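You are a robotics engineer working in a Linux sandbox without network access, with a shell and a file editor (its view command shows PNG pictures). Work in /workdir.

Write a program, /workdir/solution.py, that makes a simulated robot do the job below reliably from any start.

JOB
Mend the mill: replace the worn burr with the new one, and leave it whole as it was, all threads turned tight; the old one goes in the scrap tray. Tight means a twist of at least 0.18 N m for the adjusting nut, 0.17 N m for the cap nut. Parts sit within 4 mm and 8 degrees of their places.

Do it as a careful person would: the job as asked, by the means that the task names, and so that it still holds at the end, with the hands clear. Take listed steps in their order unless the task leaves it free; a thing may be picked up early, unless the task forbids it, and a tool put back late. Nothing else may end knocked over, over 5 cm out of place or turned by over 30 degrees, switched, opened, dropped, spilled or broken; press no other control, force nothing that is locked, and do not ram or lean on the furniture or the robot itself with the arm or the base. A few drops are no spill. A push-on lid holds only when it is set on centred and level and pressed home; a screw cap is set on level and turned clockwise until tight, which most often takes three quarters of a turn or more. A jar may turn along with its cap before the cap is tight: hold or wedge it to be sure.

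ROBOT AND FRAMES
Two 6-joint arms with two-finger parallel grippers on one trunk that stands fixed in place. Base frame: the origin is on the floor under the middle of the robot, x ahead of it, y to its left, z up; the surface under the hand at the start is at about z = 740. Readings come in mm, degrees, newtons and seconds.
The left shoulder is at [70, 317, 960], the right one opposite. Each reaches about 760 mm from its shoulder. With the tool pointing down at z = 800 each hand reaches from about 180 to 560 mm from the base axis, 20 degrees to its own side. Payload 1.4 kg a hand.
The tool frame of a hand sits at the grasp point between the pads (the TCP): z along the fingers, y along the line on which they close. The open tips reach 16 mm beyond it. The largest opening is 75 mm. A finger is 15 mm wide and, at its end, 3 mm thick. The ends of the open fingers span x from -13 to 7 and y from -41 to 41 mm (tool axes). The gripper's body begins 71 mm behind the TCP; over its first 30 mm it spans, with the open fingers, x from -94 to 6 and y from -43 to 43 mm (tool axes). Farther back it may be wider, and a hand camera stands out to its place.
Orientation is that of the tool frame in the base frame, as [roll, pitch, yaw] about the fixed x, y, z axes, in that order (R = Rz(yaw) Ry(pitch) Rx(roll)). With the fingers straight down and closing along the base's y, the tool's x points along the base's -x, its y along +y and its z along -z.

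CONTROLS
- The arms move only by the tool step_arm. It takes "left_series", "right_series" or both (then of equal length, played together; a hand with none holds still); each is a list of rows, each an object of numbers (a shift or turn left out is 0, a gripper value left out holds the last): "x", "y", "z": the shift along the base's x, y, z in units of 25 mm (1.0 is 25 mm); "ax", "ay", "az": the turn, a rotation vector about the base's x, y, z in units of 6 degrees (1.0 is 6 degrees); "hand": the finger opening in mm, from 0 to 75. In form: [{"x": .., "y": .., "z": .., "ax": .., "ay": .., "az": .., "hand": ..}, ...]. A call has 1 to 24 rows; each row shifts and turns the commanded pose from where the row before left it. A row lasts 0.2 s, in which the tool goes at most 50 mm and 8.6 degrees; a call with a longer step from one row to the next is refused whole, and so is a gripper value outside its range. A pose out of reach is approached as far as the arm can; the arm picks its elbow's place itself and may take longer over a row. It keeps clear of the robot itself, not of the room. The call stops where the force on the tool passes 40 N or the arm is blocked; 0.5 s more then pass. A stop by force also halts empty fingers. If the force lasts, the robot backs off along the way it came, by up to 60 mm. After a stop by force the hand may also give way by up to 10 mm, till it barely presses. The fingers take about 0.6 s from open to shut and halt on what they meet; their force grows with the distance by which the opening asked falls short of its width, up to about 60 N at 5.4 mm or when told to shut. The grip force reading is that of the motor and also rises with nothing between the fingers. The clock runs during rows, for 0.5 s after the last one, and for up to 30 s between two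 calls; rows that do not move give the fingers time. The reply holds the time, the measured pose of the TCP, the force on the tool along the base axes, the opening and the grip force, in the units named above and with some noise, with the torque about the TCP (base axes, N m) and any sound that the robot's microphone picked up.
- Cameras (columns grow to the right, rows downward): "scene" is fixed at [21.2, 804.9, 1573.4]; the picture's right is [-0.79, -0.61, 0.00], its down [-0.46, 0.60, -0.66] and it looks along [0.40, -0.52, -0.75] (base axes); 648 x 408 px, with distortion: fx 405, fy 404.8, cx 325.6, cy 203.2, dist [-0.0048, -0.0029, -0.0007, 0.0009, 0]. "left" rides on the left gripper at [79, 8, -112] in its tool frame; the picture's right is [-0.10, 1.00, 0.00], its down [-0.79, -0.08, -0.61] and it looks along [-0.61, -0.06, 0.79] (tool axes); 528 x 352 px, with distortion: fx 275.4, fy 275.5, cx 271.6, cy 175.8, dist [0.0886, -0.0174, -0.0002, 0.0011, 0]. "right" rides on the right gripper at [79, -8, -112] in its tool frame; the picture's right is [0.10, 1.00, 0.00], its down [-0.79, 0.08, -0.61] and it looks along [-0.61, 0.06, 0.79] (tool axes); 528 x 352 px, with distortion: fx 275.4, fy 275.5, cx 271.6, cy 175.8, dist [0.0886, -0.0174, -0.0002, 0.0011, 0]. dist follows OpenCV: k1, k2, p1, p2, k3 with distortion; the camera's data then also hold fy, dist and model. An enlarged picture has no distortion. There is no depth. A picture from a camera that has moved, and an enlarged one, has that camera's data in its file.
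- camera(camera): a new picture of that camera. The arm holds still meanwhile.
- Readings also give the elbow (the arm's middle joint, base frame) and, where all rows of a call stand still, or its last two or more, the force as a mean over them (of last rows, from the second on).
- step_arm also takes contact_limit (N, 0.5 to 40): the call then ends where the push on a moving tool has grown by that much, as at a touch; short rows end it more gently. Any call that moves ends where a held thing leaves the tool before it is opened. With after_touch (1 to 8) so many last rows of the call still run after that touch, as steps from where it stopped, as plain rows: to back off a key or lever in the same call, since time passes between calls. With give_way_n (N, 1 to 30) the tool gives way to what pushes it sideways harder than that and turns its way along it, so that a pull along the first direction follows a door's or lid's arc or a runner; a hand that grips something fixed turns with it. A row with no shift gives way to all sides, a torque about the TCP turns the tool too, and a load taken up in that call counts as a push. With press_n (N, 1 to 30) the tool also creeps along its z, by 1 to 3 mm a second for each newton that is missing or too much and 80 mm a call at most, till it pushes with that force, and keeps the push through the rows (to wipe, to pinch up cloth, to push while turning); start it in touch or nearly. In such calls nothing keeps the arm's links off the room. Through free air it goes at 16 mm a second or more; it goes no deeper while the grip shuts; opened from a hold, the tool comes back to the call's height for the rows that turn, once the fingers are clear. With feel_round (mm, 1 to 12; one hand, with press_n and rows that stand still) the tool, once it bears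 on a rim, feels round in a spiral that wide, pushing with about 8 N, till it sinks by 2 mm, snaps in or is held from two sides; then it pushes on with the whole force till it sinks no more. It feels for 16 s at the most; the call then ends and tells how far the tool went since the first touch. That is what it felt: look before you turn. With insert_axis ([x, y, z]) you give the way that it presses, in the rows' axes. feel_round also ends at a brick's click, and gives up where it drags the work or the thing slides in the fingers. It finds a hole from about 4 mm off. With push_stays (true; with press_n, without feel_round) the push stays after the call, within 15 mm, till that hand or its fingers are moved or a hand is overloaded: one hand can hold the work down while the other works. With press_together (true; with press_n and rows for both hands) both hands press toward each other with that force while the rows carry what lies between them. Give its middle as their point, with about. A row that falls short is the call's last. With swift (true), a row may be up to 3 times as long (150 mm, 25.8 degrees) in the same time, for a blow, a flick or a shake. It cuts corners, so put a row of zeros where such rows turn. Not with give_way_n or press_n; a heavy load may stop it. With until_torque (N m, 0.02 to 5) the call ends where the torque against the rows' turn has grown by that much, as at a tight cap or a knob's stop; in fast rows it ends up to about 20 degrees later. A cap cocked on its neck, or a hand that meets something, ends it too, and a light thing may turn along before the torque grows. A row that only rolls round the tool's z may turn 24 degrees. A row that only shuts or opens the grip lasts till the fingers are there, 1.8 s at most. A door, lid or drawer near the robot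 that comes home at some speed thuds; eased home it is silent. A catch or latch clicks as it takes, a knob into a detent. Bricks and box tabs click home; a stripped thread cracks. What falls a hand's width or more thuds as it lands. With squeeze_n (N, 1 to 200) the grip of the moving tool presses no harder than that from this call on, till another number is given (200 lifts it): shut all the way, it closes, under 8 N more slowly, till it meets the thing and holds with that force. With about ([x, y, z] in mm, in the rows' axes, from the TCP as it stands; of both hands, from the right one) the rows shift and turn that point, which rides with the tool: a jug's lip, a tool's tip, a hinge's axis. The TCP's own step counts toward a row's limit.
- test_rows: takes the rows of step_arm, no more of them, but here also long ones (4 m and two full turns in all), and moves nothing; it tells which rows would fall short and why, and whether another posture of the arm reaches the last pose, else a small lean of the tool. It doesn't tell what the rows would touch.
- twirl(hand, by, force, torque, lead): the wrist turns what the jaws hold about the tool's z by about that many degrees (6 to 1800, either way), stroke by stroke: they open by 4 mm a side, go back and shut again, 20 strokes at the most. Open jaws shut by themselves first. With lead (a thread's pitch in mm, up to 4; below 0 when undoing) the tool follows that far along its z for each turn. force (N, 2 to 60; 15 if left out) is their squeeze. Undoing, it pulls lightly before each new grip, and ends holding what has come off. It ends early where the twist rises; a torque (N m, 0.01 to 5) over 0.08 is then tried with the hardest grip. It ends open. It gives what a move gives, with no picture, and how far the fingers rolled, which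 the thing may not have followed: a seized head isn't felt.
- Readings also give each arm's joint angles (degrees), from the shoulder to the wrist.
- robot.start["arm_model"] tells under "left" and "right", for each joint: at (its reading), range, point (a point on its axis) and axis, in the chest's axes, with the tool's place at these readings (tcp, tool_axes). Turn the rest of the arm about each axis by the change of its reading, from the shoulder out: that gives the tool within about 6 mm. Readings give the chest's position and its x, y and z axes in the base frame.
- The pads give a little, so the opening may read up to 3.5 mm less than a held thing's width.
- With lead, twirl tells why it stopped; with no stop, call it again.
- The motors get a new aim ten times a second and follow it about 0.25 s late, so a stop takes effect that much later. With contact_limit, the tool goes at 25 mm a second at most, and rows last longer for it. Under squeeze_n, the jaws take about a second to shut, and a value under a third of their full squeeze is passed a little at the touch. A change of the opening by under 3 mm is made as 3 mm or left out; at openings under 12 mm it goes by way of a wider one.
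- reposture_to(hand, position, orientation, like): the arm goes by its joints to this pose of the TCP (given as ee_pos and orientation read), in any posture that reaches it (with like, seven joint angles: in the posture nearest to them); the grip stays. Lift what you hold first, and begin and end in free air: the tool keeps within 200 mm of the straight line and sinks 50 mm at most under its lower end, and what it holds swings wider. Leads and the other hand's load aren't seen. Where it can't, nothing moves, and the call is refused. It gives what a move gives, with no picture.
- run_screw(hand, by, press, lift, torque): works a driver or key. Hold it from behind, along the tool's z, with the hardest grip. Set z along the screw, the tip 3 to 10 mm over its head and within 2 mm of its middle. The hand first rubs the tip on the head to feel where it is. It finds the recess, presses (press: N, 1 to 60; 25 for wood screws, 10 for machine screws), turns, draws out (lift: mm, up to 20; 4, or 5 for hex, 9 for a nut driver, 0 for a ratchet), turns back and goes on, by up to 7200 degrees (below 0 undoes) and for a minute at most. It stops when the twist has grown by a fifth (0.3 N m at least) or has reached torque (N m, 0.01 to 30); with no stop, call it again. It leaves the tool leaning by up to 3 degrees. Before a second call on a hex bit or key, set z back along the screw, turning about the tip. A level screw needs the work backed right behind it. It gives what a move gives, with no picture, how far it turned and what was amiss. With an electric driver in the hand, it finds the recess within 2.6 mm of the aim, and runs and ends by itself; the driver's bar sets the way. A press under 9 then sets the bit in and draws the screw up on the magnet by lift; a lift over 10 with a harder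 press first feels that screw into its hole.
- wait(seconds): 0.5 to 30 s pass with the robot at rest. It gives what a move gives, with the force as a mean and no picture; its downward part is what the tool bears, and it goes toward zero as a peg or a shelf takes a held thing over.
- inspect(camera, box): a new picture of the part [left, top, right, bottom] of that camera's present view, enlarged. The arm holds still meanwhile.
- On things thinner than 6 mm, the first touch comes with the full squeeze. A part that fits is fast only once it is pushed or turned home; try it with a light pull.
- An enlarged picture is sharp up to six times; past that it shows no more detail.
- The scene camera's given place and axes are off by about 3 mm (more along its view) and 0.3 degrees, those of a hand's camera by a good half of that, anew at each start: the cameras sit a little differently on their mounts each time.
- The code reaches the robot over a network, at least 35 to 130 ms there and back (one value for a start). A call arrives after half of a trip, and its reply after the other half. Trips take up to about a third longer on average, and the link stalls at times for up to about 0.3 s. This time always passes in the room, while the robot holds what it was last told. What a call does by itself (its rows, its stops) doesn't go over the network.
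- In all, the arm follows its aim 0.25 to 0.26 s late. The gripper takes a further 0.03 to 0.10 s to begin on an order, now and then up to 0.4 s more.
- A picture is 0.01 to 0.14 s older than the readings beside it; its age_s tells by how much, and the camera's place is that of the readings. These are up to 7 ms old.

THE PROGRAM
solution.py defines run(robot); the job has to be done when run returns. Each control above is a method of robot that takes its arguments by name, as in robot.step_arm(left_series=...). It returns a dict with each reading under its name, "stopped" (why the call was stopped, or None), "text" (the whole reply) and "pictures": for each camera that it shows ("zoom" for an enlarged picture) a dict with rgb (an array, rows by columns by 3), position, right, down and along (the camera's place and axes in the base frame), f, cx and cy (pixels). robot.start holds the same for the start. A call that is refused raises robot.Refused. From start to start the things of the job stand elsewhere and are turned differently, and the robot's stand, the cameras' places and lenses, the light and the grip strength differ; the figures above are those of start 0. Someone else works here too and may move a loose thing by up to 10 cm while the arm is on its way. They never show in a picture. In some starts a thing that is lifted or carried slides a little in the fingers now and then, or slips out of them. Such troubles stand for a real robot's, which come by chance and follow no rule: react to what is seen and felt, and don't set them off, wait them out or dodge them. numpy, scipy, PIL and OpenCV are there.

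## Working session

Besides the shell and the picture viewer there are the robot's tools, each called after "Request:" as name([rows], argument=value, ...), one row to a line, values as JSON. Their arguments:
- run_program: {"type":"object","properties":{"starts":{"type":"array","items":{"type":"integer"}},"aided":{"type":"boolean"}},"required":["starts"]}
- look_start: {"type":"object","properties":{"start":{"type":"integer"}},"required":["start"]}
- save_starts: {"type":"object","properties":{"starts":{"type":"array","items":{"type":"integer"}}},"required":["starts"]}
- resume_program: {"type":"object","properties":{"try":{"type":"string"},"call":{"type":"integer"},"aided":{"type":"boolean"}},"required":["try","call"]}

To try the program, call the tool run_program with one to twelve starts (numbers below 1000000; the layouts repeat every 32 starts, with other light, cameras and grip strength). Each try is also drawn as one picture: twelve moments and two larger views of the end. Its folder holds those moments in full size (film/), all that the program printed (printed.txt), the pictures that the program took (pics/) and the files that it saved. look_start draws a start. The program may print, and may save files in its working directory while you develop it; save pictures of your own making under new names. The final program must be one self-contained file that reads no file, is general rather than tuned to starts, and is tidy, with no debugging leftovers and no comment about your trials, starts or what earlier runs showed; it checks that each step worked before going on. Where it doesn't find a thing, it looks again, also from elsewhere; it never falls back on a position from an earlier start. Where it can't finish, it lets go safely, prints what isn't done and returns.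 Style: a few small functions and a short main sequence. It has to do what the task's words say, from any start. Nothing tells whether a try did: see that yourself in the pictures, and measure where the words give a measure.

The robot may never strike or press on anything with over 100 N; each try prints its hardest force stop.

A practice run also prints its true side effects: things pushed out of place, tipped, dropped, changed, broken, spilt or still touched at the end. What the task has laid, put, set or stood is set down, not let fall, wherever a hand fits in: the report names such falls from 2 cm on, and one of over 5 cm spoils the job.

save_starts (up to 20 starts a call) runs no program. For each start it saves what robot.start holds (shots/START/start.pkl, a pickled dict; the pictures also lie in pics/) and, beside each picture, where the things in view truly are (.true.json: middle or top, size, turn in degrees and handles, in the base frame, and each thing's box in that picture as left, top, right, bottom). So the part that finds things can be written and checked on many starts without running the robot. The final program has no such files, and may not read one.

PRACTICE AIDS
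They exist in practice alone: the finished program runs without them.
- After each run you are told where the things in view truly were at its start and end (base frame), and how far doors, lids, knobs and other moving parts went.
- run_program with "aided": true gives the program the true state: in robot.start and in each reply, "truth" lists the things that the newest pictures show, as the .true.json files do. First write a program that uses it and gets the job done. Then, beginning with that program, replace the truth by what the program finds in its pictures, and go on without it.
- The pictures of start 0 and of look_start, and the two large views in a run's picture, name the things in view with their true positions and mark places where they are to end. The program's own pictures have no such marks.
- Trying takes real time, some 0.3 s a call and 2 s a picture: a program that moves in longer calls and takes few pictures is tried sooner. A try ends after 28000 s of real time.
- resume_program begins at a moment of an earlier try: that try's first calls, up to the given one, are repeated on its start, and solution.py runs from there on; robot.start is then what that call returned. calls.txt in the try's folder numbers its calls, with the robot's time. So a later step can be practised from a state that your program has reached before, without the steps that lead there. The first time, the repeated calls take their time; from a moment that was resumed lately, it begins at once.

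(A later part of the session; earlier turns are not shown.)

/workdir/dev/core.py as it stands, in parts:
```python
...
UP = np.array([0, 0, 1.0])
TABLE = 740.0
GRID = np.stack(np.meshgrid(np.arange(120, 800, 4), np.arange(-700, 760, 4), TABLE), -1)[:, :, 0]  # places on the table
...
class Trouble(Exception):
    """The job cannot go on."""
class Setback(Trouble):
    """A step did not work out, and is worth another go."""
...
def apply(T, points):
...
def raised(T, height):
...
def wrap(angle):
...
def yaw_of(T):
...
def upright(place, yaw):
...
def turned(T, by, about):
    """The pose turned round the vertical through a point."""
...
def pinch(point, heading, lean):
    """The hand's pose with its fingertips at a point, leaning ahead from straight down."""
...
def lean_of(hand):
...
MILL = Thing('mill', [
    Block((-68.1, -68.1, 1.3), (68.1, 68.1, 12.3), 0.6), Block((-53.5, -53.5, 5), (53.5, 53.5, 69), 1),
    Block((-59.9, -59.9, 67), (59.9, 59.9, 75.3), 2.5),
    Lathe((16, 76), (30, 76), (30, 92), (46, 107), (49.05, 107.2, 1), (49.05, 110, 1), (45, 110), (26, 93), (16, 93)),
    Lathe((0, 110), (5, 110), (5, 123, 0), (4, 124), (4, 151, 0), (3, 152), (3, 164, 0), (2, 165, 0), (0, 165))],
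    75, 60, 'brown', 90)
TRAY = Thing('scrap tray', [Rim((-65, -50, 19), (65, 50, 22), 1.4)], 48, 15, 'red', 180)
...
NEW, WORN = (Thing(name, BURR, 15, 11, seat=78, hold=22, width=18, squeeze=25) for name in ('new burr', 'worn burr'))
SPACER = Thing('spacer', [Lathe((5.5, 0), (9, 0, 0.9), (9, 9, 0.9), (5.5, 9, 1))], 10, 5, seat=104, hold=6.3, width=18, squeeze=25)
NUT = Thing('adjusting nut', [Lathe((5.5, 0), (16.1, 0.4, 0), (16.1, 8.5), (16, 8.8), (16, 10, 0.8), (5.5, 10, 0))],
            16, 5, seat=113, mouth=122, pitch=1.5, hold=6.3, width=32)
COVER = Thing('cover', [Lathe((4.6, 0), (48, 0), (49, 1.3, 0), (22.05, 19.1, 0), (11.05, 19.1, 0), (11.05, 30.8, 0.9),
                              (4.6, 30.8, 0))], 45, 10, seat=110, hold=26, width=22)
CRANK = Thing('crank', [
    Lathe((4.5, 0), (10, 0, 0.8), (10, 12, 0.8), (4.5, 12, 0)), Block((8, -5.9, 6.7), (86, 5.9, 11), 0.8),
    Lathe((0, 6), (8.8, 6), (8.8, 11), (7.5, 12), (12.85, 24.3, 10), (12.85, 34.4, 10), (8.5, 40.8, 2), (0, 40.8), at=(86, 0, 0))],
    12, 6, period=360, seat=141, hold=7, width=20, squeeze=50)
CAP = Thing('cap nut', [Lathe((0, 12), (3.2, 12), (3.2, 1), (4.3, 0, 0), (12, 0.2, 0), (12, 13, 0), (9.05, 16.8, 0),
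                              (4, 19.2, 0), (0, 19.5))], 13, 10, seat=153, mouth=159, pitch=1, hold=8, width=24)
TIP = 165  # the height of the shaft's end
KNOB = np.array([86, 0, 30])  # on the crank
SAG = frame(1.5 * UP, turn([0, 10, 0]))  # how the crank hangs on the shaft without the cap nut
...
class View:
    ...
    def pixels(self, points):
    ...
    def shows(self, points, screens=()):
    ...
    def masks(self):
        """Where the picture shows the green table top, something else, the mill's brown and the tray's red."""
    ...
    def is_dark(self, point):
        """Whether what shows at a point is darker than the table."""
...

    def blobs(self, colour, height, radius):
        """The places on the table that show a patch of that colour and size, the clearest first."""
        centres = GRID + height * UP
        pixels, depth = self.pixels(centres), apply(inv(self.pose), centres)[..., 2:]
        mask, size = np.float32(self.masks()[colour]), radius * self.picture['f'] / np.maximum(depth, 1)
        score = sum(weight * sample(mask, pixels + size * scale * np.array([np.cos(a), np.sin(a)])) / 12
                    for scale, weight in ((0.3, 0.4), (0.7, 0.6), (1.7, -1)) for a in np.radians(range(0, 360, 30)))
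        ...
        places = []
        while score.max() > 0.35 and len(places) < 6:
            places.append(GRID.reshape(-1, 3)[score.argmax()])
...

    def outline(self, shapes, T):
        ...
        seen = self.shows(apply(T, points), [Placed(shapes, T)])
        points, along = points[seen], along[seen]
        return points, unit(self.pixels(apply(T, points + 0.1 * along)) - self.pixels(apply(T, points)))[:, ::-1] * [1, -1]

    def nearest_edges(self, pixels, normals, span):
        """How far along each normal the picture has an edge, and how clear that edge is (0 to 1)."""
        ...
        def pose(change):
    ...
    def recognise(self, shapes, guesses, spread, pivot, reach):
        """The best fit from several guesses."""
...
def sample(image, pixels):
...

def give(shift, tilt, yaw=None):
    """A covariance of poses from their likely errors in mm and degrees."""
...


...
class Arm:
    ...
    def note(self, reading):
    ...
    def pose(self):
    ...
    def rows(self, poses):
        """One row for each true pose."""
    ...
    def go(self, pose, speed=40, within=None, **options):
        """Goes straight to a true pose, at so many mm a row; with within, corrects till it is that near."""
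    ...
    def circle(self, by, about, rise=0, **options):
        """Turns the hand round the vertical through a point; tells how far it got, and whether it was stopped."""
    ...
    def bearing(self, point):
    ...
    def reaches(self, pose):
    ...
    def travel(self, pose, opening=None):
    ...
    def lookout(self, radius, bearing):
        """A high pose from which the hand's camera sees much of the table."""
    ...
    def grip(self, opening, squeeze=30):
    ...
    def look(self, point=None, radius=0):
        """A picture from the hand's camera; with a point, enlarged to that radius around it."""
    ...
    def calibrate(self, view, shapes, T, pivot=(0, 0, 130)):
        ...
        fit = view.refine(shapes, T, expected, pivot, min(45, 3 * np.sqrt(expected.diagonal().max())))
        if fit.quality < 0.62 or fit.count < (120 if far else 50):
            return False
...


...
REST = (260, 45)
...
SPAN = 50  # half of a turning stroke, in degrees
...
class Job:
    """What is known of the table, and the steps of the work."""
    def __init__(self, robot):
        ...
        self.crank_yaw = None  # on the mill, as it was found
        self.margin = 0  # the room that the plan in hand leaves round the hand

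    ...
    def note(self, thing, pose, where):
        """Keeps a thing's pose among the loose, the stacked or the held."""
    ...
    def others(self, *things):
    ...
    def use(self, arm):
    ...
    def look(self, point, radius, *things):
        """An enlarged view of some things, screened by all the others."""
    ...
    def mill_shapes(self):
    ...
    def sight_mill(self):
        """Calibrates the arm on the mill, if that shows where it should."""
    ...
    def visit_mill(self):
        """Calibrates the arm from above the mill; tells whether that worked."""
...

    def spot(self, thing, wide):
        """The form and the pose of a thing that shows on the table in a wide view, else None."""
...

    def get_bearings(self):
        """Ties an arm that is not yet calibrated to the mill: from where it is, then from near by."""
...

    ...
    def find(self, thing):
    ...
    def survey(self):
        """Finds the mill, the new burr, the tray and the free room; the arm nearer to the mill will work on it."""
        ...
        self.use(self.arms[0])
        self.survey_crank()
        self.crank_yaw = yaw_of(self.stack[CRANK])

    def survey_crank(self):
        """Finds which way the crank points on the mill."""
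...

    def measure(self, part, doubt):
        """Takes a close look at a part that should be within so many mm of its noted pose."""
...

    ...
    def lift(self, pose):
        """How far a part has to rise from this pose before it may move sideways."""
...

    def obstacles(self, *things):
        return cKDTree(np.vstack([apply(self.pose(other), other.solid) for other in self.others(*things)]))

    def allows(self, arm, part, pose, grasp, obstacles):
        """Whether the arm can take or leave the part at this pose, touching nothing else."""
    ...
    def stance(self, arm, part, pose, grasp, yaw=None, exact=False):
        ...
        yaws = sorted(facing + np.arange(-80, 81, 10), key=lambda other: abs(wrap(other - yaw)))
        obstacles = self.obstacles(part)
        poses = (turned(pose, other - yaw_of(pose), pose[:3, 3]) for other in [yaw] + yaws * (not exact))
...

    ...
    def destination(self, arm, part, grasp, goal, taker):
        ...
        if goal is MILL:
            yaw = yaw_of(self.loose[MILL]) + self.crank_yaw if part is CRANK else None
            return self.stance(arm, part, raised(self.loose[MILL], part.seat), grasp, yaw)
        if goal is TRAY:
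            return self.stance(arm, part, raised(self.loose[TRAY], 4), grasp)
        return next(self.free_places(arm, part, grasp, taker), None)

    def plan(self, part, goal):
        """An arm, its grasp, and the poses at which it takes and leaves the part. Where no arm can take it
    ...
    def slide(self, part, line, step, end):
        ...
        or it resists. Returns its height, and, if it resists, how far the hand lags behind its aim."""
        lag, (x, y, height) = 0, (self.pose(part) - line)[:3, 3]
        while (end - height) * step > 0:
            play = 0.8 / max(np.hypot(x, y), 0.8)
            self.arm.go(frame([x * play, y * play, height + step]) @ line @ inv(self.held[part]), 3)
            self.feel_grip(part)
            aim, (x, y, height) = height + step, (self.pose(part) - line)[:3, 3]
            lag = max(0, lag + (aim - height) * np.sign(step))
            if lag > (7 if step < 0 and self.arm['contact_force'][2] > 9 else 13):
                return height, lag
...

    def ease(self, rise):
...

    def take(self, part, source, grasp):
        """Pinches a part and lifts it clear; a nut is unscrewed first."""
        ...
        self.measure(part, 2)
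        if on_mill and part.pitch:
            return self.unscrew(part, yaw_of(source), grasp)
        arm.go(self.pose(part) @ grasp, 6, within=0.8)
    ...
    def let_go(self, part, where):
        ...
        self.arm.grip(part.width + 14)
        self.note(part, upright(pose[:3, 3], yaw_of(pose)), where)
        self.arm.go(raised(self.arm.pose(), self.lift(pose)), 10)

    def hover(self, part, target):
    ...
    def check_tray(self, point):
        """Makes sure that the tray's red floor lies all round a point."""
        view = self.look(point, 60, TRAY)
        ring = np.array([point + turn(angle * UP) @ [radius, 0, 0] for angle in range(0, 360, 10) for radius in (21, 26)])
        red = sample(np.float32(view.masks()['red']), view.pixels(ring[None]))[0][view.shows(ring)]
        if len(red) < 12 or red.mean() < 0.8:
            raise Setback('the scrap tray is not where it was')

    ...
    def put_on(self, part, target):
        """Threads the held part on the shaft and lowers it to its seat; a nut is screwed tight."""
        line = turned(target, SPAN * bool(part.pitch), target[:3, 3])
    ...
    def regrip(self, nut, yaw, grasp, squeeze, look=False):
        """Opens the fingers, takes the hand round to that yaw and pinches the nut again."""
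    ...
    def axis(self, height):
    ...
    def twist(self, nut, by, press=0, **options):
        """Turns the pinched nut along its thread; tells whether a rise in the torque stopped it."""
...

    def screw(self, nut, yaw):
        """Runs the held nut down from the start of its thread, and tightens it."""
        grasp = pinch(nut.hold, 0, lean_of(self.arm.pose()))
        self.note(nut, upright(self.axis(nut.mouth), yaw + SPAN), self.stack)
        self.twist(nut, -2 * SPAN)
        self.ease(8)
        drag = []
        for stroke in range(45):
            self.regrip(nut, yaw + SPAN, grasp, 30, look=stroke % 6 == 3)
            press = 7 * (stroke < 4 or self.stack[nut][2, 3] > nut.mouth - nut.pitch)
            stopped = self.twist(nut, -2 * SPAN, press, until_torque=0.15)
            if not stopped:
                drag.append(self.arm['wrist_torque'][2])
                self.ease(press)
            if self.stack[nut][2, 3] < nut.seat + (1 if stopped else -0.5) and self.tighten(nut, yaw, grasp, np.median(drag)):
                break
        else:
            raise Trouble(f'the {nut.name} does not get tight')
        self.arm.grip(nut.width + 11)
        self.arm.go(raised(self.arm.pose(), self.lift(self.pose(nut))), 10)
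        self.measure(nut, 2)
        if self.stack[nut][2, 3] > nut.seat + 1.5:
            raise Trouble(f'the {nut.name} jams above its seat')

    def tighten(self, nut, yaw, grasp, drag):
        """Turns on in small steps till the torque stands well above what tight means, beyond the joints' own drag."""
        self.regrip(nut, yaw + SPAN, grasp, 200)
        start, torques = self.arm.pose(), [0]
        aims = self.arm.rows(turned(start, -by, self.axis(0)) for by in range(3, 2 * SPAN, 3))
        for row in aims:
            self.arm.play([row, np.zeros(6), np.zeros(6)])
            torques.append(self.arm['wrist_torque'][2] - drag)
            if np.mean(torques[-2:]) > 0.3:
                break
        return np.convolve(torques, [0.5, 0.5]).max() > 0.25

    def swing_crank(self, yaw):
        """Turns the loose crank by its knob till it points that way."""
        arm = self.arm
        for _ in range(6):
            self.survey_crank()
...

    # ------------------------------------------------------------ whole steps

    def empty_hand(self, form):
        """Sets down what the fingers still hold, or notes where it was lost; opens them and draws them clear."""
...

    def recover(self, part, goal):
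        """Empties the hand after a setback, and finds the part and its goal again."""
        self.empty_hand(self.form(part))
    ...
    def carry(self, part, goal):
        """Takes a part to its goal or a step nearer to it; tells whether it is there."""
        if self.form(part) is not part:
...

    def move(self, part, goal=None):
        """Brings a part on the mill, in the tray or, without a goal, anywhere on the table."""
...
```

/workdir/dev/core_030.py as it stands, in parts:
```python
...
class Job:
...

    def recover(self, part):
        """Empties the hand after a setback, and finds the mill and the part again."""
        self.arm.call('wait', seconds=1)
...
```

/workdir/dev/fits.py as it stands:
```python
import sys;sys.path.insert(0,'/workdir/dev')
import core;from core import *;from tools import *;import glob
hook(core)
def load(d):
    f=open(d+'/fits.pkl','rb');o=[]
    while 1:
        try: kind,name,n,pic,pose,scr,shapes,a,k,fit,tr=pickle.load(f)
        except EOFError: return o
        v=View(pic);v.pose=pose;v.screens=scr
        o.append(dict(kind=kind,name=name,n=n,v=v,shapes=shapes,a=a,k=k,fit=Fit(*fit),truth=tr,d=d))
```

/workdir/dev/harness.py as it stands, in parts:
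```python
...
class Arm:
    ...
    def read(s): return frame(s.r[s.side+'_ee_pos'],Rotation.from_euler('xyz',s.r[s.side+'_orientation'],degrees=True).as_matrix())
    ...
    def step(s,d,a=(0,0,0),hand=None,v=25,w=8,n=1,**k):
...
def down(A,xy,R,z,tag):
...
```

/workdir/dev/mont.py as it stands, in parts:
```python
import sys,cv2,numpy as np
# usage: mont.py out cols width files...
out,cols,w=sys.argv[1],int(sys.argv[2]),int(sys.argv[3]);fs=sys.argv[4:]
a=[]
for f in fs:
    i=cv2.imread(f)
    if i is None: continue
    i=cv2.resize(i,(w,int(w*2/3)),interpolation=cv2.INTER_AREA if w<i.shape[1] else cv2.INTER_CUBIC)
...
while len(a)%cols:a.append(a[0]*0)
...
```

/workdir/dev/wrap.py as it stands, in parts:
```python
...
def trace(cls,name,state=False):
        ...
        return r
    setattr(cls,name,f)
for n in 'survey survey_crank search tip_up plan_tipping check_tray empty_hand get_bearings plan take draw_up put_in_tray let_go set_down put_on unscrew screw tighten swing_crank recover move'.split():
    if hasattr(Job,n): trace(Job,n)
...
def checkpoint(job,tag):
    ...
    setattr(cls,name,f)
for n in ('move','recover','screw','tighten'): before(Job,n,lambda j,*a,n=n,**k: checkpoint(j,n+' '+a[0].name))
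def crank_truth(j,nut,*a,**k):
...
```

View /tmp/m.png

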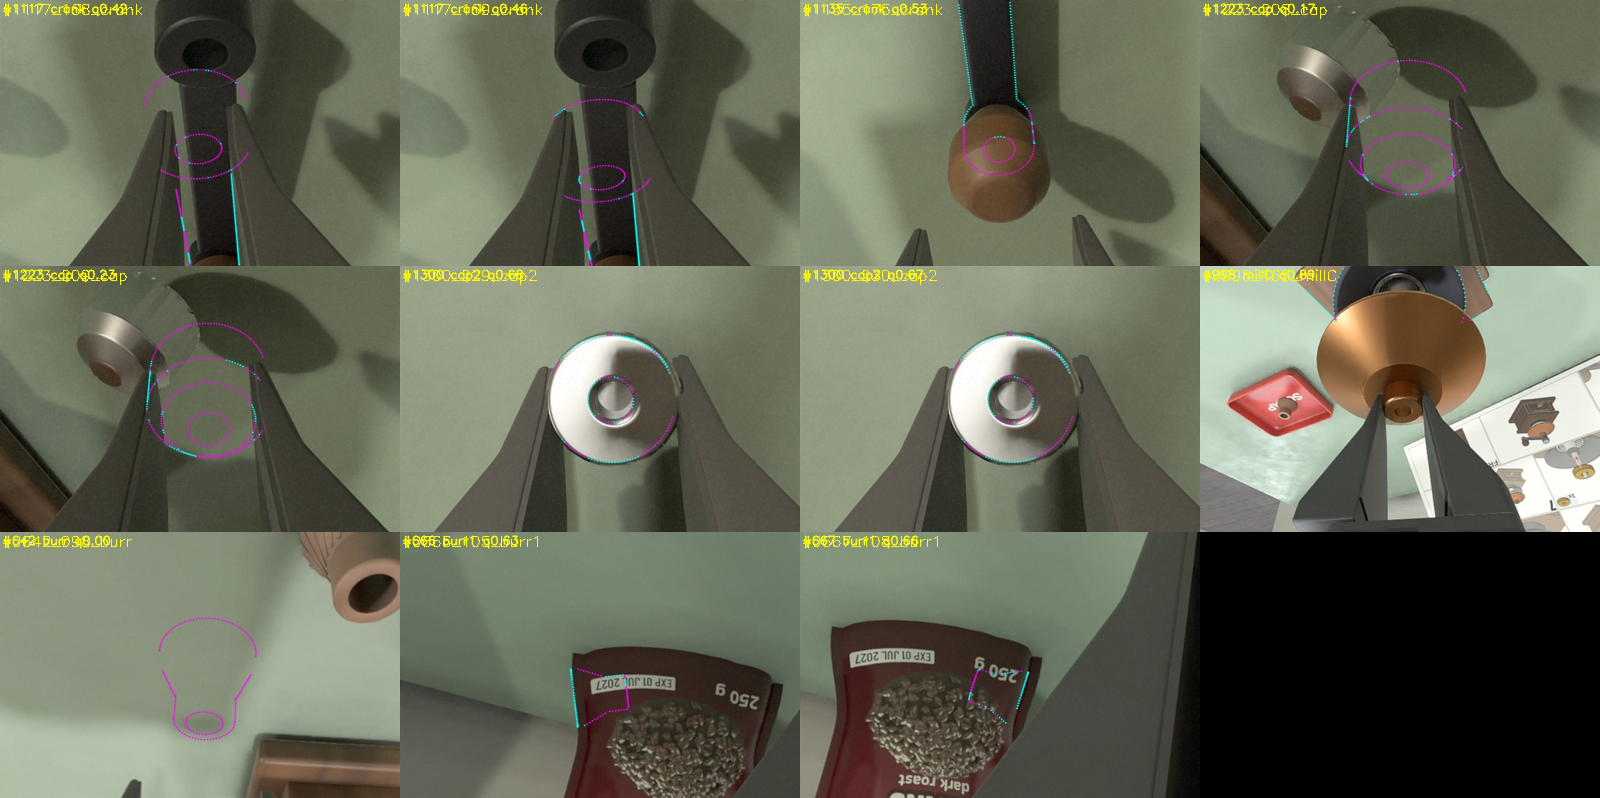

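```bash
cd /workdir; awk '{n=substr($1,2)+0} n>=1118 && n<=1160' runs/031_start3/log.txt | grep -E "crank q|search" | sed 's/  */ /g' | cut -c1-100; awk '{n=substr($1,2)+0} n>=1224 && n<=1520' runs/031_start3/log.txt | grep -v -E "CHECK|millC|q0.[0-4]|close_on|=> None|=> True|draw_up|let_go|scrap" | sed 's/  */ /g; s/\[ /[/g' | cut -c1-130 | head -90
```

```text
#1121 t1560 search crank
#1127 t1563 see crank q0.68 [-0.6 -0. -1. -0. 0.1 0. ] n 103
#1135 t1582 see crank q0.53 [-0.1 0. -0.1 0.1 -0. -0. ] n 194
#1138 t1586 search crank
#1144 t1590 see crank q0.54 [ 0.4 -6.8 -4.1 -0.1 -0. 5.7] n 48
#1145 t1590 see crank q0.50 [ 5.6 -4.8 2.4 0. 0. -0. ] n 24
#1146 t1590 see crank q0.31 [ 1.9 4.2 -4.1 -0. -0.2 -1.7] n 148
#1152 t1612 see crank q0.57 [ 1.3 0.2 -1.6 0. 0.1 -0. ] n 113
#1153 t1612 see crank q0.99 [ 0.1 -0. -0.2 -0. -0.1 -0. ] n 162
#1224 t1704 recover cap nut mill
#1224 t1704 empty_hand cap nut
#1227 t1708 search cap nut
#1239 t1721 see cap2 q0.68 [0.2 -0.1 -0.4 0.1 0.2 0.1] n 184
#1243 t1729 tip_up cap nut
#1243 t1729 plan_tipping fallen cap nut
#1243 t1729 => (left, [8.8 -0. 21.6]y-0t45, [399.7 185.8 740. ]y125t0, [-5.2 0. 24.3]y-0t28)
#1243 t1729 take fallen cap nut [399.7 185.8 740. ]y125t0 [8.8 -0. 21.6]y-0t45
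#1247 t1736 see cap2 q0.87 [0.1 0. 0. 0. -0.2 0. ] n 238
#1251 t1739 see cap2 q0.79 [0.2 1. -0.3 -0.1 0.7 0. ] n 364
#1261 t1749 see cap2 q0.85 [0.4 -0.6 0. -0.5 0.5 -0. ] n 300
#1261 t1749 see cap2 q0.85 [0. -0. 0. 0. -0. 0.] n 301
#1266 t1759 slide fallen cap nut [392. 228. 740.]y-163t0 -5 -30
#1273 t1766 => (-2.22, 13.20) F [5. 0.6 4.9] [0.05 -0.05 -0.05] w 22.4
#1276 t1770 search cap nut
#1282 t1774 see cap q0.54 [0.2 0.1 -0.9 -0. -0.3 -0. ] n 270
#1282 t1774 see cap2 q0.74 [0.3 0.1 -1.1 0. -0.3 -0.1] n 195
#1282 t1774 tip_up cap nut
#1282 t1774 plan_tipping fallen cap nut
#1282 t1774 => (left, [5.2 0. 24.3]y180t28, [373.1 222.7 740. ]y20t0, [-8.8 0. 21.6]y180t45)
#1282 t1774 take fallen cap nut [373.1 222.7 740. ]y20t0 [5.2 0. 24.3]y180t28
#1286 t1785 see cap2 q0.89 [0. -0. -0.1 -0.1 -0.1 0. ] n 166
#1290 t1788 see cap2 q0.81 [-0.1 -0.3 -2.1 -0.2 -0.1 0. ] n 192
#1300 t1798 see cap2 q0.68 [0.1 0.1 -0.1 1.5 -0.6 0. ] n 186
#1300 t1798 see cap2 q0.67 [-0.1 2.7 -0.1 3.4 -1.9 -0. ] n 186
#1302 t1802 recover cap nut mill
#1302 t1802 empty_hand fallen cap nut
#1305 t1805 search cap nut
#1311 t1808 see cap q0.50 [0.8 0.3 -1.4 -0.1 0.3 -0. ] n 265
#1311 t1808 see cap2 q0.74 [0.8 0.3 -1.5 0.1 0.4 -0.1] n 196
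#1315 t1817 tip_up cap nut
#1315 t1817 plan_tipping fallen cap nut
#1315 t1817 => (left, [5.2 0. 24.3]y180t28, [439.7 259.7 740. ]y48t0, [-8.8 0. 21.6]y180t45)
#1315 t1817 take fallen cap nut [439.7 259.7 740. ]y48t0 [5.2 0. 24.3]y180t28
#1319 t1824 see cap2 q0.83 [-0.1 0. 0. 0.1 0.4 -0. ] n 129
#1329 t1833 see cap2 q0.91 [-0. -0. 0.7 -0.2 -0.2 0. ] n 201
#1339 t1842 see cap2 q0.81 [-0. -0. 0. -0.3 -0. 0. ] n 176
#1339 t1842 see cap2 q0.84 [0.4 1.5 0.9 -4.4 1.8 -0. ] n 226
#1344 t1852 slide fallen cap nut [344. 68. 740.]y-36t0 -5 -30
#1351 t1860 => (-1.81, 15.23) F [-1.7 1.7 7.3] [0.1 0.09 0.01] w 22.7
#1354 t1864 search cap nut
#1375 t1890 see cap1 q0.80 [-7.1 -1.4 1.8 -0. -0.2 -0.4] n 225
#1375 t1890 tip_up cap nut
#1375 t1890 plan_tipping fallen cap nut
#1375 t1890 => (left, [-3.4 0. 23.5]y180t14, [330.3 78.5 740. ]y-36t0, [-8.8 0. 20.1]y180t45)
#1375 t1890 take fallen cap nut [330.3 78.5 740. ]y-36t0 [-3.4 0. 23.5]y180t14
#1379 t1901 see cap1 q0.75 [-0. -0.3 -0.6 -0. -0.3 -0.4] n 231
#1382 t1903 see cap1 q0.83 [-0.1 0. 0.1 -0. -0.3 -0.1] n 296
#1392 t1913 see cap1 q0.83 [0.4 -0.4 -0.3 0. -0.3 0.4] n 211
#1392 t1913 see cap1 q0.84 [0.2 -0. -0.1 0.1 1.5 1.4] n 210
#1397 t1921 slide fallen cap nut [344. 68. 740.]y-36t0 -5 -30
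#1404 t1929 => (0.12, 17.77) F [-2. 0.2 6.3] [0.05 0.04 0.02] w 22.7
#1407 t1933 search cap nut
#1428 t1960 see cap q0.57 [-1.7 0.8 4. 0.2 0.5 0.3] n 243
#1428 t1960 see cap2 q0.86 [-0. -0. 0. 0.4 0.8 1. ] n 177
#1428 t1960 tip_up cap nut
#1428 t1960 plan_tipping fallen cap nut
#1428 t1960 => (left, [8.8 -0. 21.6]y-0t45, [365. 69.5 740. ]y156t0, [-5.2 0. 24.3]y-0t28)
#1428 t1960 take fallen cap nut [365. 69.5 740. ]y156t0 [8.8 -0. 21.6]y-0t45
#1432 t1970 see cap2 q0.81 [0.1 -0. 0. 0. -0.1 -0. ] n 238
#1438 t1976 see cap2 q0.78 [-0.1 0. -0. -0. 0.4 0. ] n 369
#1442 t1980 see cap2 q0.77 [0.2 -0. 0. 0. -0.1 0. ] n 308
#1442 t1980 see cap2 q0.77 [0.1 -0. 0. -0. -0. 0. ] n 308
#1447 t1990 slide fallen cap nut [392. 228. 740.]y-163t0 -5 -30
#1454 t1997 => (-1.51, 15.15) F [-6.7 -0.5 7.5] [0.04 -0.06 -0.11] w 23.0
#1457 t2001 search cap nut
#1463 t2005 see cap1 q0.53 [0.4 0. 0.7 -0. -0.9 0. ] n 257
#1471 t2022 see cap1 q0.74 [-0.1 0.1 -0.2 -0. -0.7 -0.3] n 208
#1471 t2022 tip_up cap nut
#1471 t2022 plan_tipping fallen cap nut
#1471 t2022 => (left, [8.8 -0. 20.1]y-0t45, [398. 230.9 740. ]y-166t0, [-5.2 0. 22.8]y-0t28)
#1471 t2022 take fallen cap nut [398. 230.9 740. ]y-166t0 [8.8 -0. 20.1]y-0t45
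#1475 t2031 see cap1 q0.74 [-0.2 0. -0.1 -0. -0.7 -0.2] n 263
#1482 t2037 see cap1 q0.78 [0.2 -0.3 -0.9 -0. -0.4 -0.2] n 371
#1492 t2047 see cap1 q0.84 [0. 0.5 -0.3 0. -0.3 0.3] n 341
#1492 t2047 see cap1 q0.84 [0. 0.5 -0.3 -0. -0.3 0.3] n 341
#1497 t2056 slide fallen cap nut [392. 228. 740.]y-163t0 -5 -30
#1505 t2064 => (-4.85, 13.50) F [1.9 0.5 4.6] [0.08 -0.02 -0.05] w 23.0
#1508 t2067 search cap nut
#1514 t2071 see cap q0.83 [1.6 -0.5 -0. 0.3 0.2 -0. ] n 289
#1514 t2071 see cap2 q0.65 [0.1 0. -0.4 -0. 0.2 -0. ] n 215
#1514 t2071 plan cap nut mill
#1514 t2071 => (left, [-3.6 0. 19.5]y180t15, [389.6 227.5 740. ]y-8t0, [464.7 92.1 893. ]y-24t0, mill)
#1514 t2071 take cap nut [389.6 227.5 740. ]y-8t0 [-3.6 0. 19.5]y180t15
#1518 t2083 recover cap nut mill
#1518 t2083 empty_hand cap nut
```

```bash
cd /workdir; cat > /tmp/f3.py <<'E'
import sys;sys.path.insert(0,'/workdir/dev')
from fits import *
F=load('runs/031_start3');last=None
for f in F:
    if not f['name'].startswith('cap') or not 1224<f['n']<1520: continue
    t=f['truth'].get('cap nut');r=(t['centre'],t['yaw'],t['tilt'],t['foot_top_z'])
    if r!=last: print(f['n'],r)
    last=r
E
python3 /tmp/f3.py;  awk '$1>=1392 && $1<=1409' runs/031_start3/steps.txt | sed 's/  */ /g' | cut -c1-150; python3 dev/mont.py /tmp/m.png 4 400 runs/031_start3/v1375*cap1* runs/031_start3/v1379* runs/031_start3/v1382* $(ls runs/031_start3/v1392*|head -1) runs/031_start3/v1239*cap2* runs/031_start3/v1251* runs/031_start3/v1482* runs/031_start3/v1290*
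```

```text
1233 ([402.0, 193.0, 750.0], -8.0, 180, [740.0, 759.0])
1261 ([397.0, 194.0, 785.0], -8.0, 179, [775.0, 794.0])
1282 ([376.0, 231.0, 750.0], 54.0, 180, [740.0, 759.0])
1300 ([377.0, 233.0, 764.0], 53.0, 178, [754.0, 774.0])
1311 ([444.0, 264.0, 750.0], 18.0, 180, [740.0, 759.0])
1339 ([446.0, 271.0, 764.0], 16.0, 177, [753.0, 774.0])
1360 ([331.0, 90.0, 752.0], -128.0, 90, [736.0, 768.0])
1392 ([328.0, 91.0, 788.0], -125.0, 92, [771.0, 804.0])
1413 ([363.0, 81.0, 750.0], -3.0, 180, [740.0, 759.0])
1442 ([359.0, 85.0, 782.0], -3.0, 179, [772.0, 793.0])
1463 ([400.0, 236.0, 752.0], 110.0, 87, [736.0, 767.0])
1492 ([397.0, 237.0, 786.0], 106.0, 89, [770.0, 801.0])
1514 ([393.0, 235.0, 750.0], 176.0, 0, [740.0, 759.0])
1518 ([451.0, 251.0, 750.0], 175.0, 0, [740.0, 759.0])
1393 1916 l 5 [ -0.5 0.4 176.2 -0. -0. 0. ] -> [323.3 92.9 974.1] [-176.9 13.2 144.7] [-1.8 0.3 -3.4] [-0.03 -0.07 0.02] 22.7
1394 1916 l 1 [-0. 0. 1.8 -0. -0. -0. ] -> [323.6 91.5 977.6] [-176.9 13.5 144.6] [-0.8 0.2 -2. ] [-0.01 -0.06 0. ] 22.7
1395 1918 l 5 [ 9.1 -7.5 -6. -19. -25.5 0.3] -> [330.6 85.1 973.4] [-175.7 44.5 145.5] [ 2.3 -1.1 1.1] [ 0.1 0.07 -0.04] 22.7
1396 1920 l 7 [ 2.4 -1.4 -173.2 -0.4 -0.6 0.1] -> [331.9 84.4 803.4] [-175.6 46.1 145.8] [ 0.4 -0.8 3.5] [0.12 0.03 0. ] 22.7
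1397 1921 l 3 [ 1.2 -0.8 -22.9 0.6 0.6 -0.2] -> [332. 84.1 778.7] [-175.8 45. 145.7] [-2.7 1.6 3.8] [0.07 0.14 0.02] 22.7
1398 1922 l 2 [ 0.4 -0.2 -4.9 -0.1 -0.2 -0.2] -> [333.2 83.6 773.7] [-176.2 45.3 145.1] [-1.6 0. -2.3] [-0.05 -0.02 0.05] 22.7
1399 1924 l 2 [ 0.1 0. -4.9 -0.2 0.2 0.1] -> [332.6 83.1 768.1] [-176.1 45.1 145.1] [-0.3 0.4 1.3] [ 0.09 0.08 -0.03] 22.7
1400 1925 l 2 [ 0. 0. -4.9 -0.2 0. 0.2] -> [333.1 81.5 764.5] [-175.5 45.5 145.5] [-1.9 1.7 -1.3] [-0.07 -0.05 -0.04] 22.7
1401 1926 l 2 [ 0.1 1.2 -4.9 0.3 0.1 0.2] -> [335. 82.2 761.7] [-175.4 45.9 145.8] [-1.6 -0.3 1.8] [0.07 0.03 0. ] 22.7
1402 1927 l 2 [-1.1 0.8 -4.9 0.6 0.4 -0. ] -> [337. 79.8 761.2] [-175.4 46.6 146. ] [-2.3 1.6 5.3] [ 0.04 0.06 -0.01] 22.7
1403 1928 l 3 [-3.1 3.1 -4.8 1. 1. -0.2] -> [338.8 79.7 761. ] [-175.6 46.7 145.7] [-3.2 3. 5.8] [0.08 0.05 0.06] 22.7
1404 1929 l 3 [-4.9 3.3 -4.8 0.9 1.1 -0.1] -> [339. 79.3 760.9] [-175.7 46.6 145.6] [-2. 0.2 6.3] [0.05 0.04 0.02] 22.7
1405 1930 l 2 [ 0. 0. 17.8 0. 0. 0. ] -> [327.2 88.8 762.4] [-175.9 42.2 145.4] [ 2.3 -3. -5.8] [-0.08 -0.06 0.05] 22.7
1406 1931 l 1 [0. 0. 0. 0. 0. 0.] -> [326.9 88.5 762.2] [-176.2 42.2 145.2] [ 0.8 0.1 -1.4] [-0.02 0.02 -0.01] 37.8
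1407 1933 l 5 [-0.2 0.2 39.3 0. 0. -0. ] -> [324.8 90.9 800.1] [-176.4 42. 145. ] [ 0.4 0.6 -2.6] [-0.06 -0.06 0. ] 37.8
1408 1934 l 5 [ -0.3 0.2 171.8 -0. -0. 0. ] -> [325. 91.5 971.6] [-176.5 42. 144.9] [-0.5 -0.4 -2.5] [-0.08 -0.05 -0.03] 37.8
1409 1936 l 1 [-0.5 -0.4 0.3 -0.1 0. 0. ] -> [325.2 90.7 975. ] [-176.5 42. 145.1] [ 3.9 -0.6 1.1] [-0.03 -0.05 -0.01] 10.9
```

View /tmp/m.png

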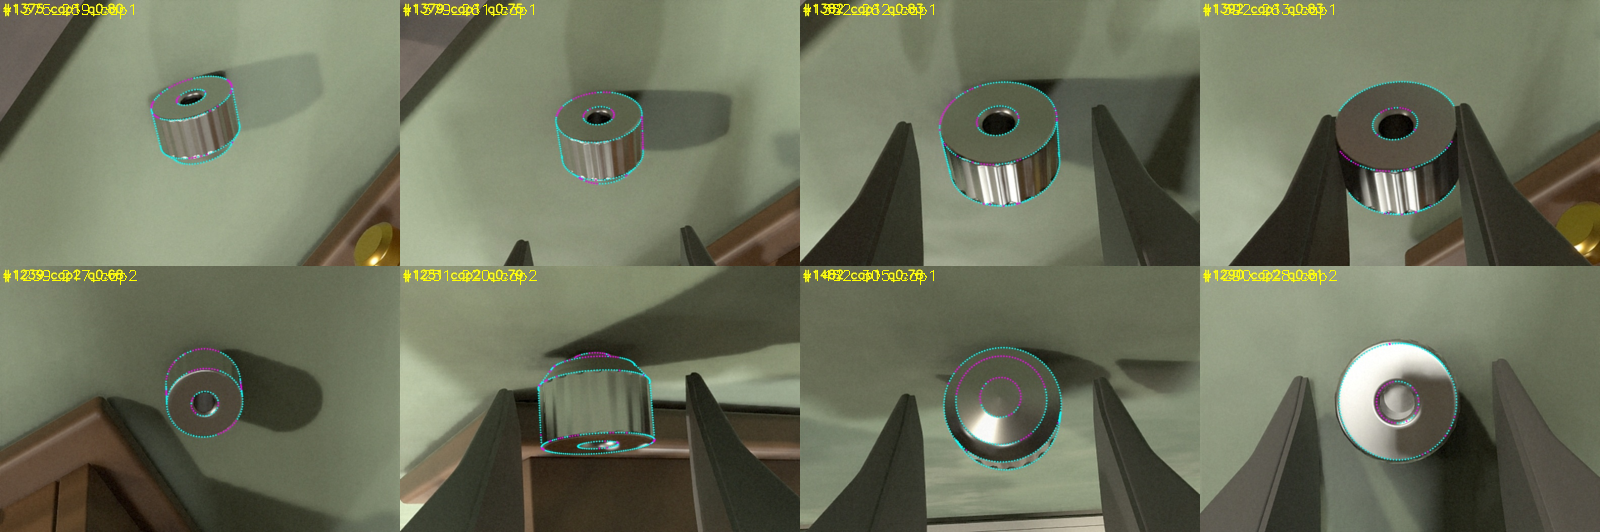

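```bash
cd /workdir; cat > /tmp/edlib.py <<'E'
p='/workdir/dev/core.py';s=open(p).read()
def rep(a,b,n=1):
    global s
    assert s.count(a)==n,(s.count(a),a)
    s=s.replace(a,b)
def between(a,b,new):
    global s
    i=s.index(a);j=s.index(b,i) if b else len(s);s=s[:i]+new+s[j:]
def done():
    compile(s,p,'exec');open(p,'w').write(s)
E
cat > /tmp/ed2.py <<'E'
import sys;sys.path.insert(0,'/tmp')
from edlib import *
rep('''        points, along = points[seen], along[seen]
''','''        points, along = points[seen], along[seen]
        apart = np.unique(self.pixels(apply(T, points)) // 2.4, axis=0, return_index=True)[1]
        points, along = points[apart], along[apart]
''')
rep('''    def blobs(self, colour, height, radius):
        """The places on the table that show a patch of that colour and size, the clearest first."""
        centres = GRID + height * UP
''','''    def blobs(self, colour, height, radius, known):
        """The places on the table that show a patch of that colour and size, beside the known points; the clearest first."""
        centres, covered = GRID + height * UP, np.zeros(self.size[::-1], np.uint8)
        covered[tuple(np.int32(np.clip(self.pixels(known), 0, self.size - 1)).T[::-1])] = 1
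''')
rep('''        mask, size = np.float32(self.masks()[colour]), radius * self.picture['f'] / np.maximum(depth, 1)
''','''        mask = np.float32(self.masks()[colour] & (cv2.dilate(covered, np.ones((7, 7))) == 0))
        size = radius * self.picture['f'] / np.maximum(depth, 1)
''')
rep("len(places) < 6","len(places) < 8")
between('    def spot(self, thing, wide):','    def get_bearings(self):','''    def solids(self, *things):
        """Points that fill all that is known, but for these things."""
        return np.vstack([np.empty((0, 3))] + [apply(self.pose(other), other.solid) for other in self.others(*things)])

    def spot(self, thing, wide):
        """The form and the pose of a thing that shows on the table in a wide view, else None."""
        hidden = [thing, *self.stack] if thing is MILL else thing.forms
        spread = give((20, 20, 4), 0.5, 10) if self.arm.calibrated else give(25, 4, 10)
        known, best, spotted = self.solids(*hidden, *[] if thing.colour == 'other' else self.others()), 0.65, None
        for place in wide.blobs(thing.colour, thing.middle[2], thing.radius, known):
            middle = place + thing.middle
            if best > 0.8 or (thing.colour == 'other' and not wide.shows(middle[None])[0]):
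                continue
            if thing in (NEW, WORN) and wide.is_dark(middle) != (thing is WORN):
                continue
            view = self.look(middle, 12 + max(1.8 * thing.radius, thing.solid[:, 0].max()), *hidden)
            for form in thing.forms:
                guesses = [upright(place, yaw) for yaw in range(0, form.period or 1, 12)]
                fit = view.recognise(self.mill_shapes() if thing is MILL else form.shapes, guesses, spread, form.middle,
                                     6 + 0.5 * thing.radius)
                if fit.quality > best + 0.03 * (form is not thing) and fit.count > 35 + 1.5 * thing.radius:
                    eye = view.pose[:3, 3]
                    sight = apply(fit.pose, form.middle) - eye
                    depth = (TABLE + form.middle[2] - eye[2]) / sight[2] if self.arm.calibrated else 1
                    best, spotted = fit.quality, (form, upright(eye + depth * sight - form.middle, yaw_of(fit.pose)))
        return spotted

''')
rep('''    def obstacles(self, *things):
        return cKDTree(np.vstack([apply(self.pose(other), other.solid) for other in self.others(*things)]))

''','')
rep("self.obstacles(part)","cKDTree(self.solids(part))",2)
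rep("fit.count < (120 if far else 50)","fit.count < (110 if far else 35)")
rep("hold=8, width=24","hold=9.3, width=24")
between('''        red = sample(np.float32(view.masks()['red'])''','''            raise Setback('the scrap''','''        ring, masks = view.pixels(ring[view.shows(ring)]), view.masks()
        if len(ring) < 10 or share(masks['bare'], ring) > 0.15 or share(masks['red'], ring) < 0.15:
''')
rep("Makes sure that the tray's red floor lies all round a point.","Makes sure that the tray, and no bare table, lies all round a point.")
rep('''def give(shift''','''def share(mask, pixels):
    return sample(np.float32(mask), pixels[None]).mean()


def give(shift''')
rep('''        lag, (x, y, height) = 0, (self.pose(part) - line)[:3, 3]
        while (end - height) * step > 0:
            play = 0.8 / max(np.hypot(x, y), 0.8)
''','''        lag, short, (x, y, height) = 0, 0, (self.pose(part) - line)[:3, 3]
        while (end - height) * step > 0:
            play = 1 if short > 0.35 * abs(step) else 0.8 / max(np.hypot(x, y), 0.8)
''')
rep('''            lag = max(0, lag + (aim - height) * np.sign(step))
''','''            short = (aim - height) * np.sign(step)
            lag = max(0, lag + short)
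''')
between('    def take(self, part, source, grasp):','        if on_mill and part.pitch:\n            return self.unscrew','''    def approach(self, part, source, grasp):
        """Brings the open fingers down round a part, and sees where exactly that is."""
        arm, on_mill = self.arm, part in self.stack
        if not part.period:
            self.note(part, source, self.stack if on_mill else self.loose)
        arm.travel(raised(self.pose(part) @ grasp, self.lift(source)), part.width + 14)
        if on_mill:
            self.sight_mill()
        else:
            self.measure(part, 8)
        arm.go(raised(self.pose(part) @ grasp, 20), 15, within=2)
        arm.go(self.pose(part) @ grasp, 6, within=1.5)
        self.measure(part, 2)

    def take(self, part, source, grasp):
        """Pinches a part and lifts it clear; a nut is unscrewed first."""
        arm, on_mill = self.arm, part in self.stack
        if on_mill and part is CRANK:
            self.swing_crank(yaw_of(source), 6)
        self.approach(part, source, grasp)
''')
rep('''        self.note(part, upright(pose[:3, 3], yaw_of(pose)), where)
        self.arm.go(raised(self.arm.pose(), self.lift(pose)), 10)
''','''        self.note(part, upright(pose[:3, 3], yaw_of(pose)), where)
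        self.arm.go(raised(self.arm.pose(), self.lift(pose)), 10)
''')
rep("; a nut is screwed tight.","; a nut is screwed down.")
between('    def screw(self, nut, yaw):','    # ------------------------------------------------------------ whole steps','''    def screw(self, nut, yaw):
        """Runs the held nut down from the start of its thread to its seat."""
        grasp, drag = pinch(nut.hold, 0, lean_of(self.arm.pose())), []
        self.note(nut, upright(self.axis(nut.mouth), yaw + SPAN), self.stack)
        self.twist(nut, -2 * SPAN)
        self.ease(8)
        for stroke in range(45):
            self.regrip(nut, yaw + SPAN, grasp, 30, look=stroke % 6 == 3)
            press = 7 * (stroke < 4 or self.stack[nut][2, 3] > nut.mouth - nut.pitch)
            stopped = self.twist(nut, -2 * SPAN, press, until_torque=0.15)
            if not stopped:
                drag.append(self.arm['wrist_torque'][2])
                self.ease(press)
            if self.stack[nut][2, 3] < nut.seat + (1 if stopped else -0.5):
                self.drag = np.median(drag)
                return self.let_go(nut, self.stack)
        raise Setback(f'the {nut.name} does not run down its thread')

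    def seize(self, nut, aside):
        """Comes down on a nut in the mill and pinches it hard, the hand turned aside by that much."""
        _, grasp, source, *_ = self.plan(nut, MILL)
        self.approach(nut, source, grasp)
        self.regrip(nut, yaw_of(source) + aside, grasp, 200)

    def swing_crank(self, yaw, within):
        """Turns the loose crank by its knob till it points that way."""
        arm = self.arm
        for _ in range(7):
            by = self.crank_error(yaw)
            if abs(by) < within:
                return
            by, knob = np.clip(by, -60, 60), apply(self.pose(CRANK), KNOB)
            hands = (pinch(knob, arm.bearing(knob) - by / 2, lean) for lean in (15, 20, 25, 30, 35, 40, 45))
            hand = next((hand for hand in hands if all(arm.reaches(raised(turned(hand, k * by, self.axis(0)), 45))
                                                       for k in (0, 1))), None)
            if hand is None:
                break
            arm.travel(raised(hand, 45), 44)
            self.sight_mill()
            arm.go(hand, 8, within=1.5)
            arm.grip(0, 10)
            arm.circle(by, self.axis(0), 2 * (CAP not in self.stack))
            arm.grip(44)
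            arm.go(raised(arm.pose(), 40), 10)
        raise Setback('the crank does not turn to where it should point')

''')
between('    def survey_crank(self):','    def measure(self, part, doubt):','''    def crank_error(self, yaw):
        """Looks which way the crank points on the mill; returns the turn from there to that yaw."""
        hub, hanging = self.axis(CRANK.seat), np.eye(4) if CAP in self.stack else SAG
        for _ in range(3):
            if self.visit_mill():
                guesses = [upright(hub, guess) @ hanging for guess in range(0, 360, 10)]
                fit = self.look(hub, 115, CRANK).recognise(CRANK.shapes, guesses, give(1, 3, 8), CRANK.middle, 0)
                if fit.quality > 0.65:
                    self.note(CRANK, fit.pose, self.stack)
                    return wrap(yaw - yaw_of(fit.pose))
        raise Setback('the crank does not show on the mill')

    def crank_home(self):
        return yaw_of(self.loose[MILL]) + self.crank_yaw

''')
rep('''        self.survey_crank()
        self.crank_yaw = yaw_of(self.stack[CRANK])
''','''        self.crank_yaw = -self.crank_error(yaw_of(self.loose[MILL]))
''')
rep("yaw = yaw_of(self.loose[MILL]) + self.crank_yaw if part is CRANK else None","yaw = self.crank_home() if part is CRANK else None")
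rep('''        self.margin = 0 ''','''        self.drag = 0  # the torque that the joints' friction shows while a nut runs freely
        self.margin = 0 ''')
rep('''    def recover(self, part, goal):
        """Empties the hand after a setback, and finds the part and its goal again."""''','''    def recover(self, part):
        """Empties the hand after a setback, and finds the part and where it belongs again."""''')
rep('''        if goal is TRAY:
            self.find(TRAY)
        self.use(self.arms[0])''','''        if part is WORN:
            self.find(TRAY)
        self.use(self.arms[0])''')
rep('''        """Takes a part to its goal or a step nearer to it; tells whether it is there."""''','''        """Takes a part to its goal (None for anywhere on the table) or a step nearer to it; tells whether it is there."""''')
between('    def move(self, part, goal=None):',None,'''    def remove(self, part):
        return self.carry(part, None)

    def scrap(self, part):
        return self.carry(part, TRAY)

    def fit(self, part):
        return self.carry(part, MILL)

    def point(self, crank):
        """Turns the crank, while it is loose, to about where it pointed at first."""
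        self.swing_crank(self.crank_home(), 15)
        return crank in self.stack

    def tighten(self, nut):
        """Turns a nut on in small steps till the torque, less the joints' own drag, stands well above what tight means.
        Tells whether it got so far, and is on its seat."""
        self.seize(nut, SPAN)
        start, torques = self.arm.pose(), [0]
        for row in self.arm.rows(turned(start, -by, self.axis(0)) for by in range(3, 2 * SPAN, 3)):
            self.arm.play([row, np.zeros(6), np.zeros(6)])
            torques.append(self.arm['wrist_torque'][2] - self.drag)
            if np.mean(torques[-2:]) > 0.3:
                break
        self.let_go(nut, self.stack)
        self.measure(nut, 2)
        return np.convolve(torques, [0.5, 0.5]).max() > 0.25 and self.stack[nut][2, 3] < nut.seat + 1.5

    def lock(self, cap):
        """Tightens the cap nut with the crank pointing as at first. Running down, the nut drags the crank along."""
        if abs(self.crank_error(self.crank_home())) > 4:
            self.seize(cap, -25)
            self.twist(cap, 50)
            self.let_go(cap, self.stack)
            self.swing_crank(self.crank_home(), 2.5)
        return self.tighten(cap) and abs(self.crank_error(self.crank_home())) < 5

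    def persist(self, step, part):
        """Repeats a step till it tells that it is done, and recovers from its setbacks."""
        upset = False
        for _ in range(16):
            try:
                if upset:
                    self.recover(part)
                upset = False
                if step(part):
                    return
            except Setback as setback:
                print(f'Another go: {setback}.')
                upset = True
        raise Trouble(f'the {part.name} resists all goes')

    def finish(self):
        """Lets go of whatever is in the hand, and takes the hand away."""
        try:
            self.empty_hand(next(iter(self.held), NUT))
            self.arm.travel(self.arm.lookout(*REST))
        except Trouble as trouble:
            print(f'The hand is not clear: {trouble}.')


def run(robot):
    job = Job(robot)
    steps = [*((job.remove, part) for part in (CAP, CRANK, COVER, NUT, SPACER)), (job.scrap, WORN),
             (job.fit, NEW), (job.fit, SPACER), (job.fit, NUT), (job.tighten, NUT),
             (job.fit, COVER), (job.fit, CRANK), (job.point, CRANK), (job.fit, CAP), (job.lock, CAP)]
    try:
        job.survey()
        while steps:
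            job.persist(*steps[0])
            del steps[0]
    except Trouble as trouble:
        print(f'Stopped: {trouble}. Not done:', ', '.join(f'{step.__name__} the {part.name}' for step, part in steps))
    job.finish()
''')
done()
p='/workdir/dev/wrap.py';s=open(p).read()
s=s.replace("survey survey_crank","survey crank_error seize lock").replace("recover move'","recover carry'")
s=s.replace("for n in ('move','recover','screw','tighten'): before(Job,n,lambda j,*a,n=n,**k: checkpoint(j,n+' '+a[0].name))",
"""before(Job,'persist',lambda j,st,p: checkpoint(j,st.__name__+' '+p.name))
before(Job,'recover',lambda j,p: checkpoint(j,'recover '+p.name))""")
s=s.replace("    setattr(cls,name,f)","    f.__name__=name;setattr(cls,name,f)")
open(p,'w').write(s)
E
python3 /tmp/ed2.py; grep -h CHECK runs/031_start11/log.txt runs/031_start22/log.txt | cut -c1-60
```

```text
#63 t66  CHECKPOINT 63 move cap nut
#244 t356  CHECKPOINT 244 move crank
#305 t425  CHECKPOINT 305 move cover
#347 t470  CHECKPOINT 347 move adjusting nut
#535 t774  CHECKPOINT 536 move spacer
#578 t820  CHECKPOINT 580 move worn burr
#625 t870  CHECKPOINT 627 move new burr
#680 t926  CHECKPOINT 683 move spacer
#724 t971  CHECKPOINT 728 move adjusting nut
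#758 t1009    CHECKPOINT 763 screw adjusting nut
#891 t1273     CHECKPOINT 896 tighten adjusting nut
#909 t1294  CHECKPOINT 914 move cover
#963 t1346  CHECKPOINT 968 move crank
#1019 t1401  CHECKPOINT 1024 move cap nut
#1053 t1440    CHECKPOINT 1058 screw cap nut
#1202 t1696     CHECKPOINT 1207 tighten cap nut
#72 t84  CHECKPOINT 72 move cap nut
#243 t371  CHECKPOINT 243 move crank
#297 t431  CHECKPOINT 297 move cover
#337 t476  CHECKPOINT 337 move adjusting nut
#530 t782  CHECKPOINT 530 move spacer
#575 t828  CHECKPOINT 575 move worn burr
#657 t922  CHECKPOINT 657 move new burr
#745 t1022  CHECKPOINT 745 move spacer
#799 t1072  CHECKPOINT 799 move adjusting nut
#838 t1111    CHECKPOINT 838 screw adjusting nut
#972 t1367     CHECKPOINT 972 tighten adjusting nut
#987 t1384  CHECKPOINT 987 move cover
#1039 t1435  CHECKPOINT 1039 move crank
#1090 t1483  CHECKPOINT 1090 move cap nut
#1125 t1519    CHECKPOINT 1125 screw cap nut
#1273 t1770     CHECKPOINT 1273 tighten cap nut
```

```bash
cd /workdir; cat > solution.py <<'E'
import sys;sys.path.insert(0,'/workdir/dev')
from wrap import *
def main(robot):
    job=restore('/workdir/runs/031_start22/ck1090.pkl')
    after(Job,'crank_error',lambda j,*a: crank_truth(j,CAP))
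    job.persist(job.fit,CAP);job.persist(job.lock,CAP);job.finish()
def run(robot): go(robot,main)
E
```

```text
(no output)
```

Request:
resume_program(try="031_start22", call=1090, aided=true)

```text
start 22: the program ran to its end; ended at 1880 s after 276 calls; force stops 0; side effects: none; picture: runs/032_start22/film.png
truly, at the start (base frame, mm): coffee mill middle [451.0, 75.0, 822.0], turned -52.0 degrees; burr middle [594.0, -1.0, 753.0], turned -152.0 degrees; copper hopper cover middle [451.0, 75.0, 865.0], turned -52.0 degrees; crank handle middle [478.0, 39.0, 901.0], turned -53.0 degrees; cap nut middle [451.0, 75.0, 903.0], turned -52.0 degrees; scrap top [494.0, -174.0, 744.0], turned 165.0 degrees; scrap tray middle [494.0, -174.0, 751.0], turned 165.0 degrees
truly, at the end (base frame, mm): coffee mill middle [451.0, 75.0, 822.0], turned -53.0 degrees; grounds drawer middle [438.0, 65.0, 772.0], turned -53.0 degrees; burr middle [451.0, 75.0, 831.0], turned -100.0 degrees; copper hopper cover middle [451.0, 75.0, 865.0], turned -51.0 degrees; crank handle middle [476.0, 38.0, 901.0], turned -55.0 degrees; cap nut middle [451.0, 75.0, 903.0], turned 49.0 degrees; worn burr middle [499.0, -177.0, 757.0], turned -123.0 degrees; scrap top [495.0, -174.0, 744.0], turned 165.0 degrees
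```

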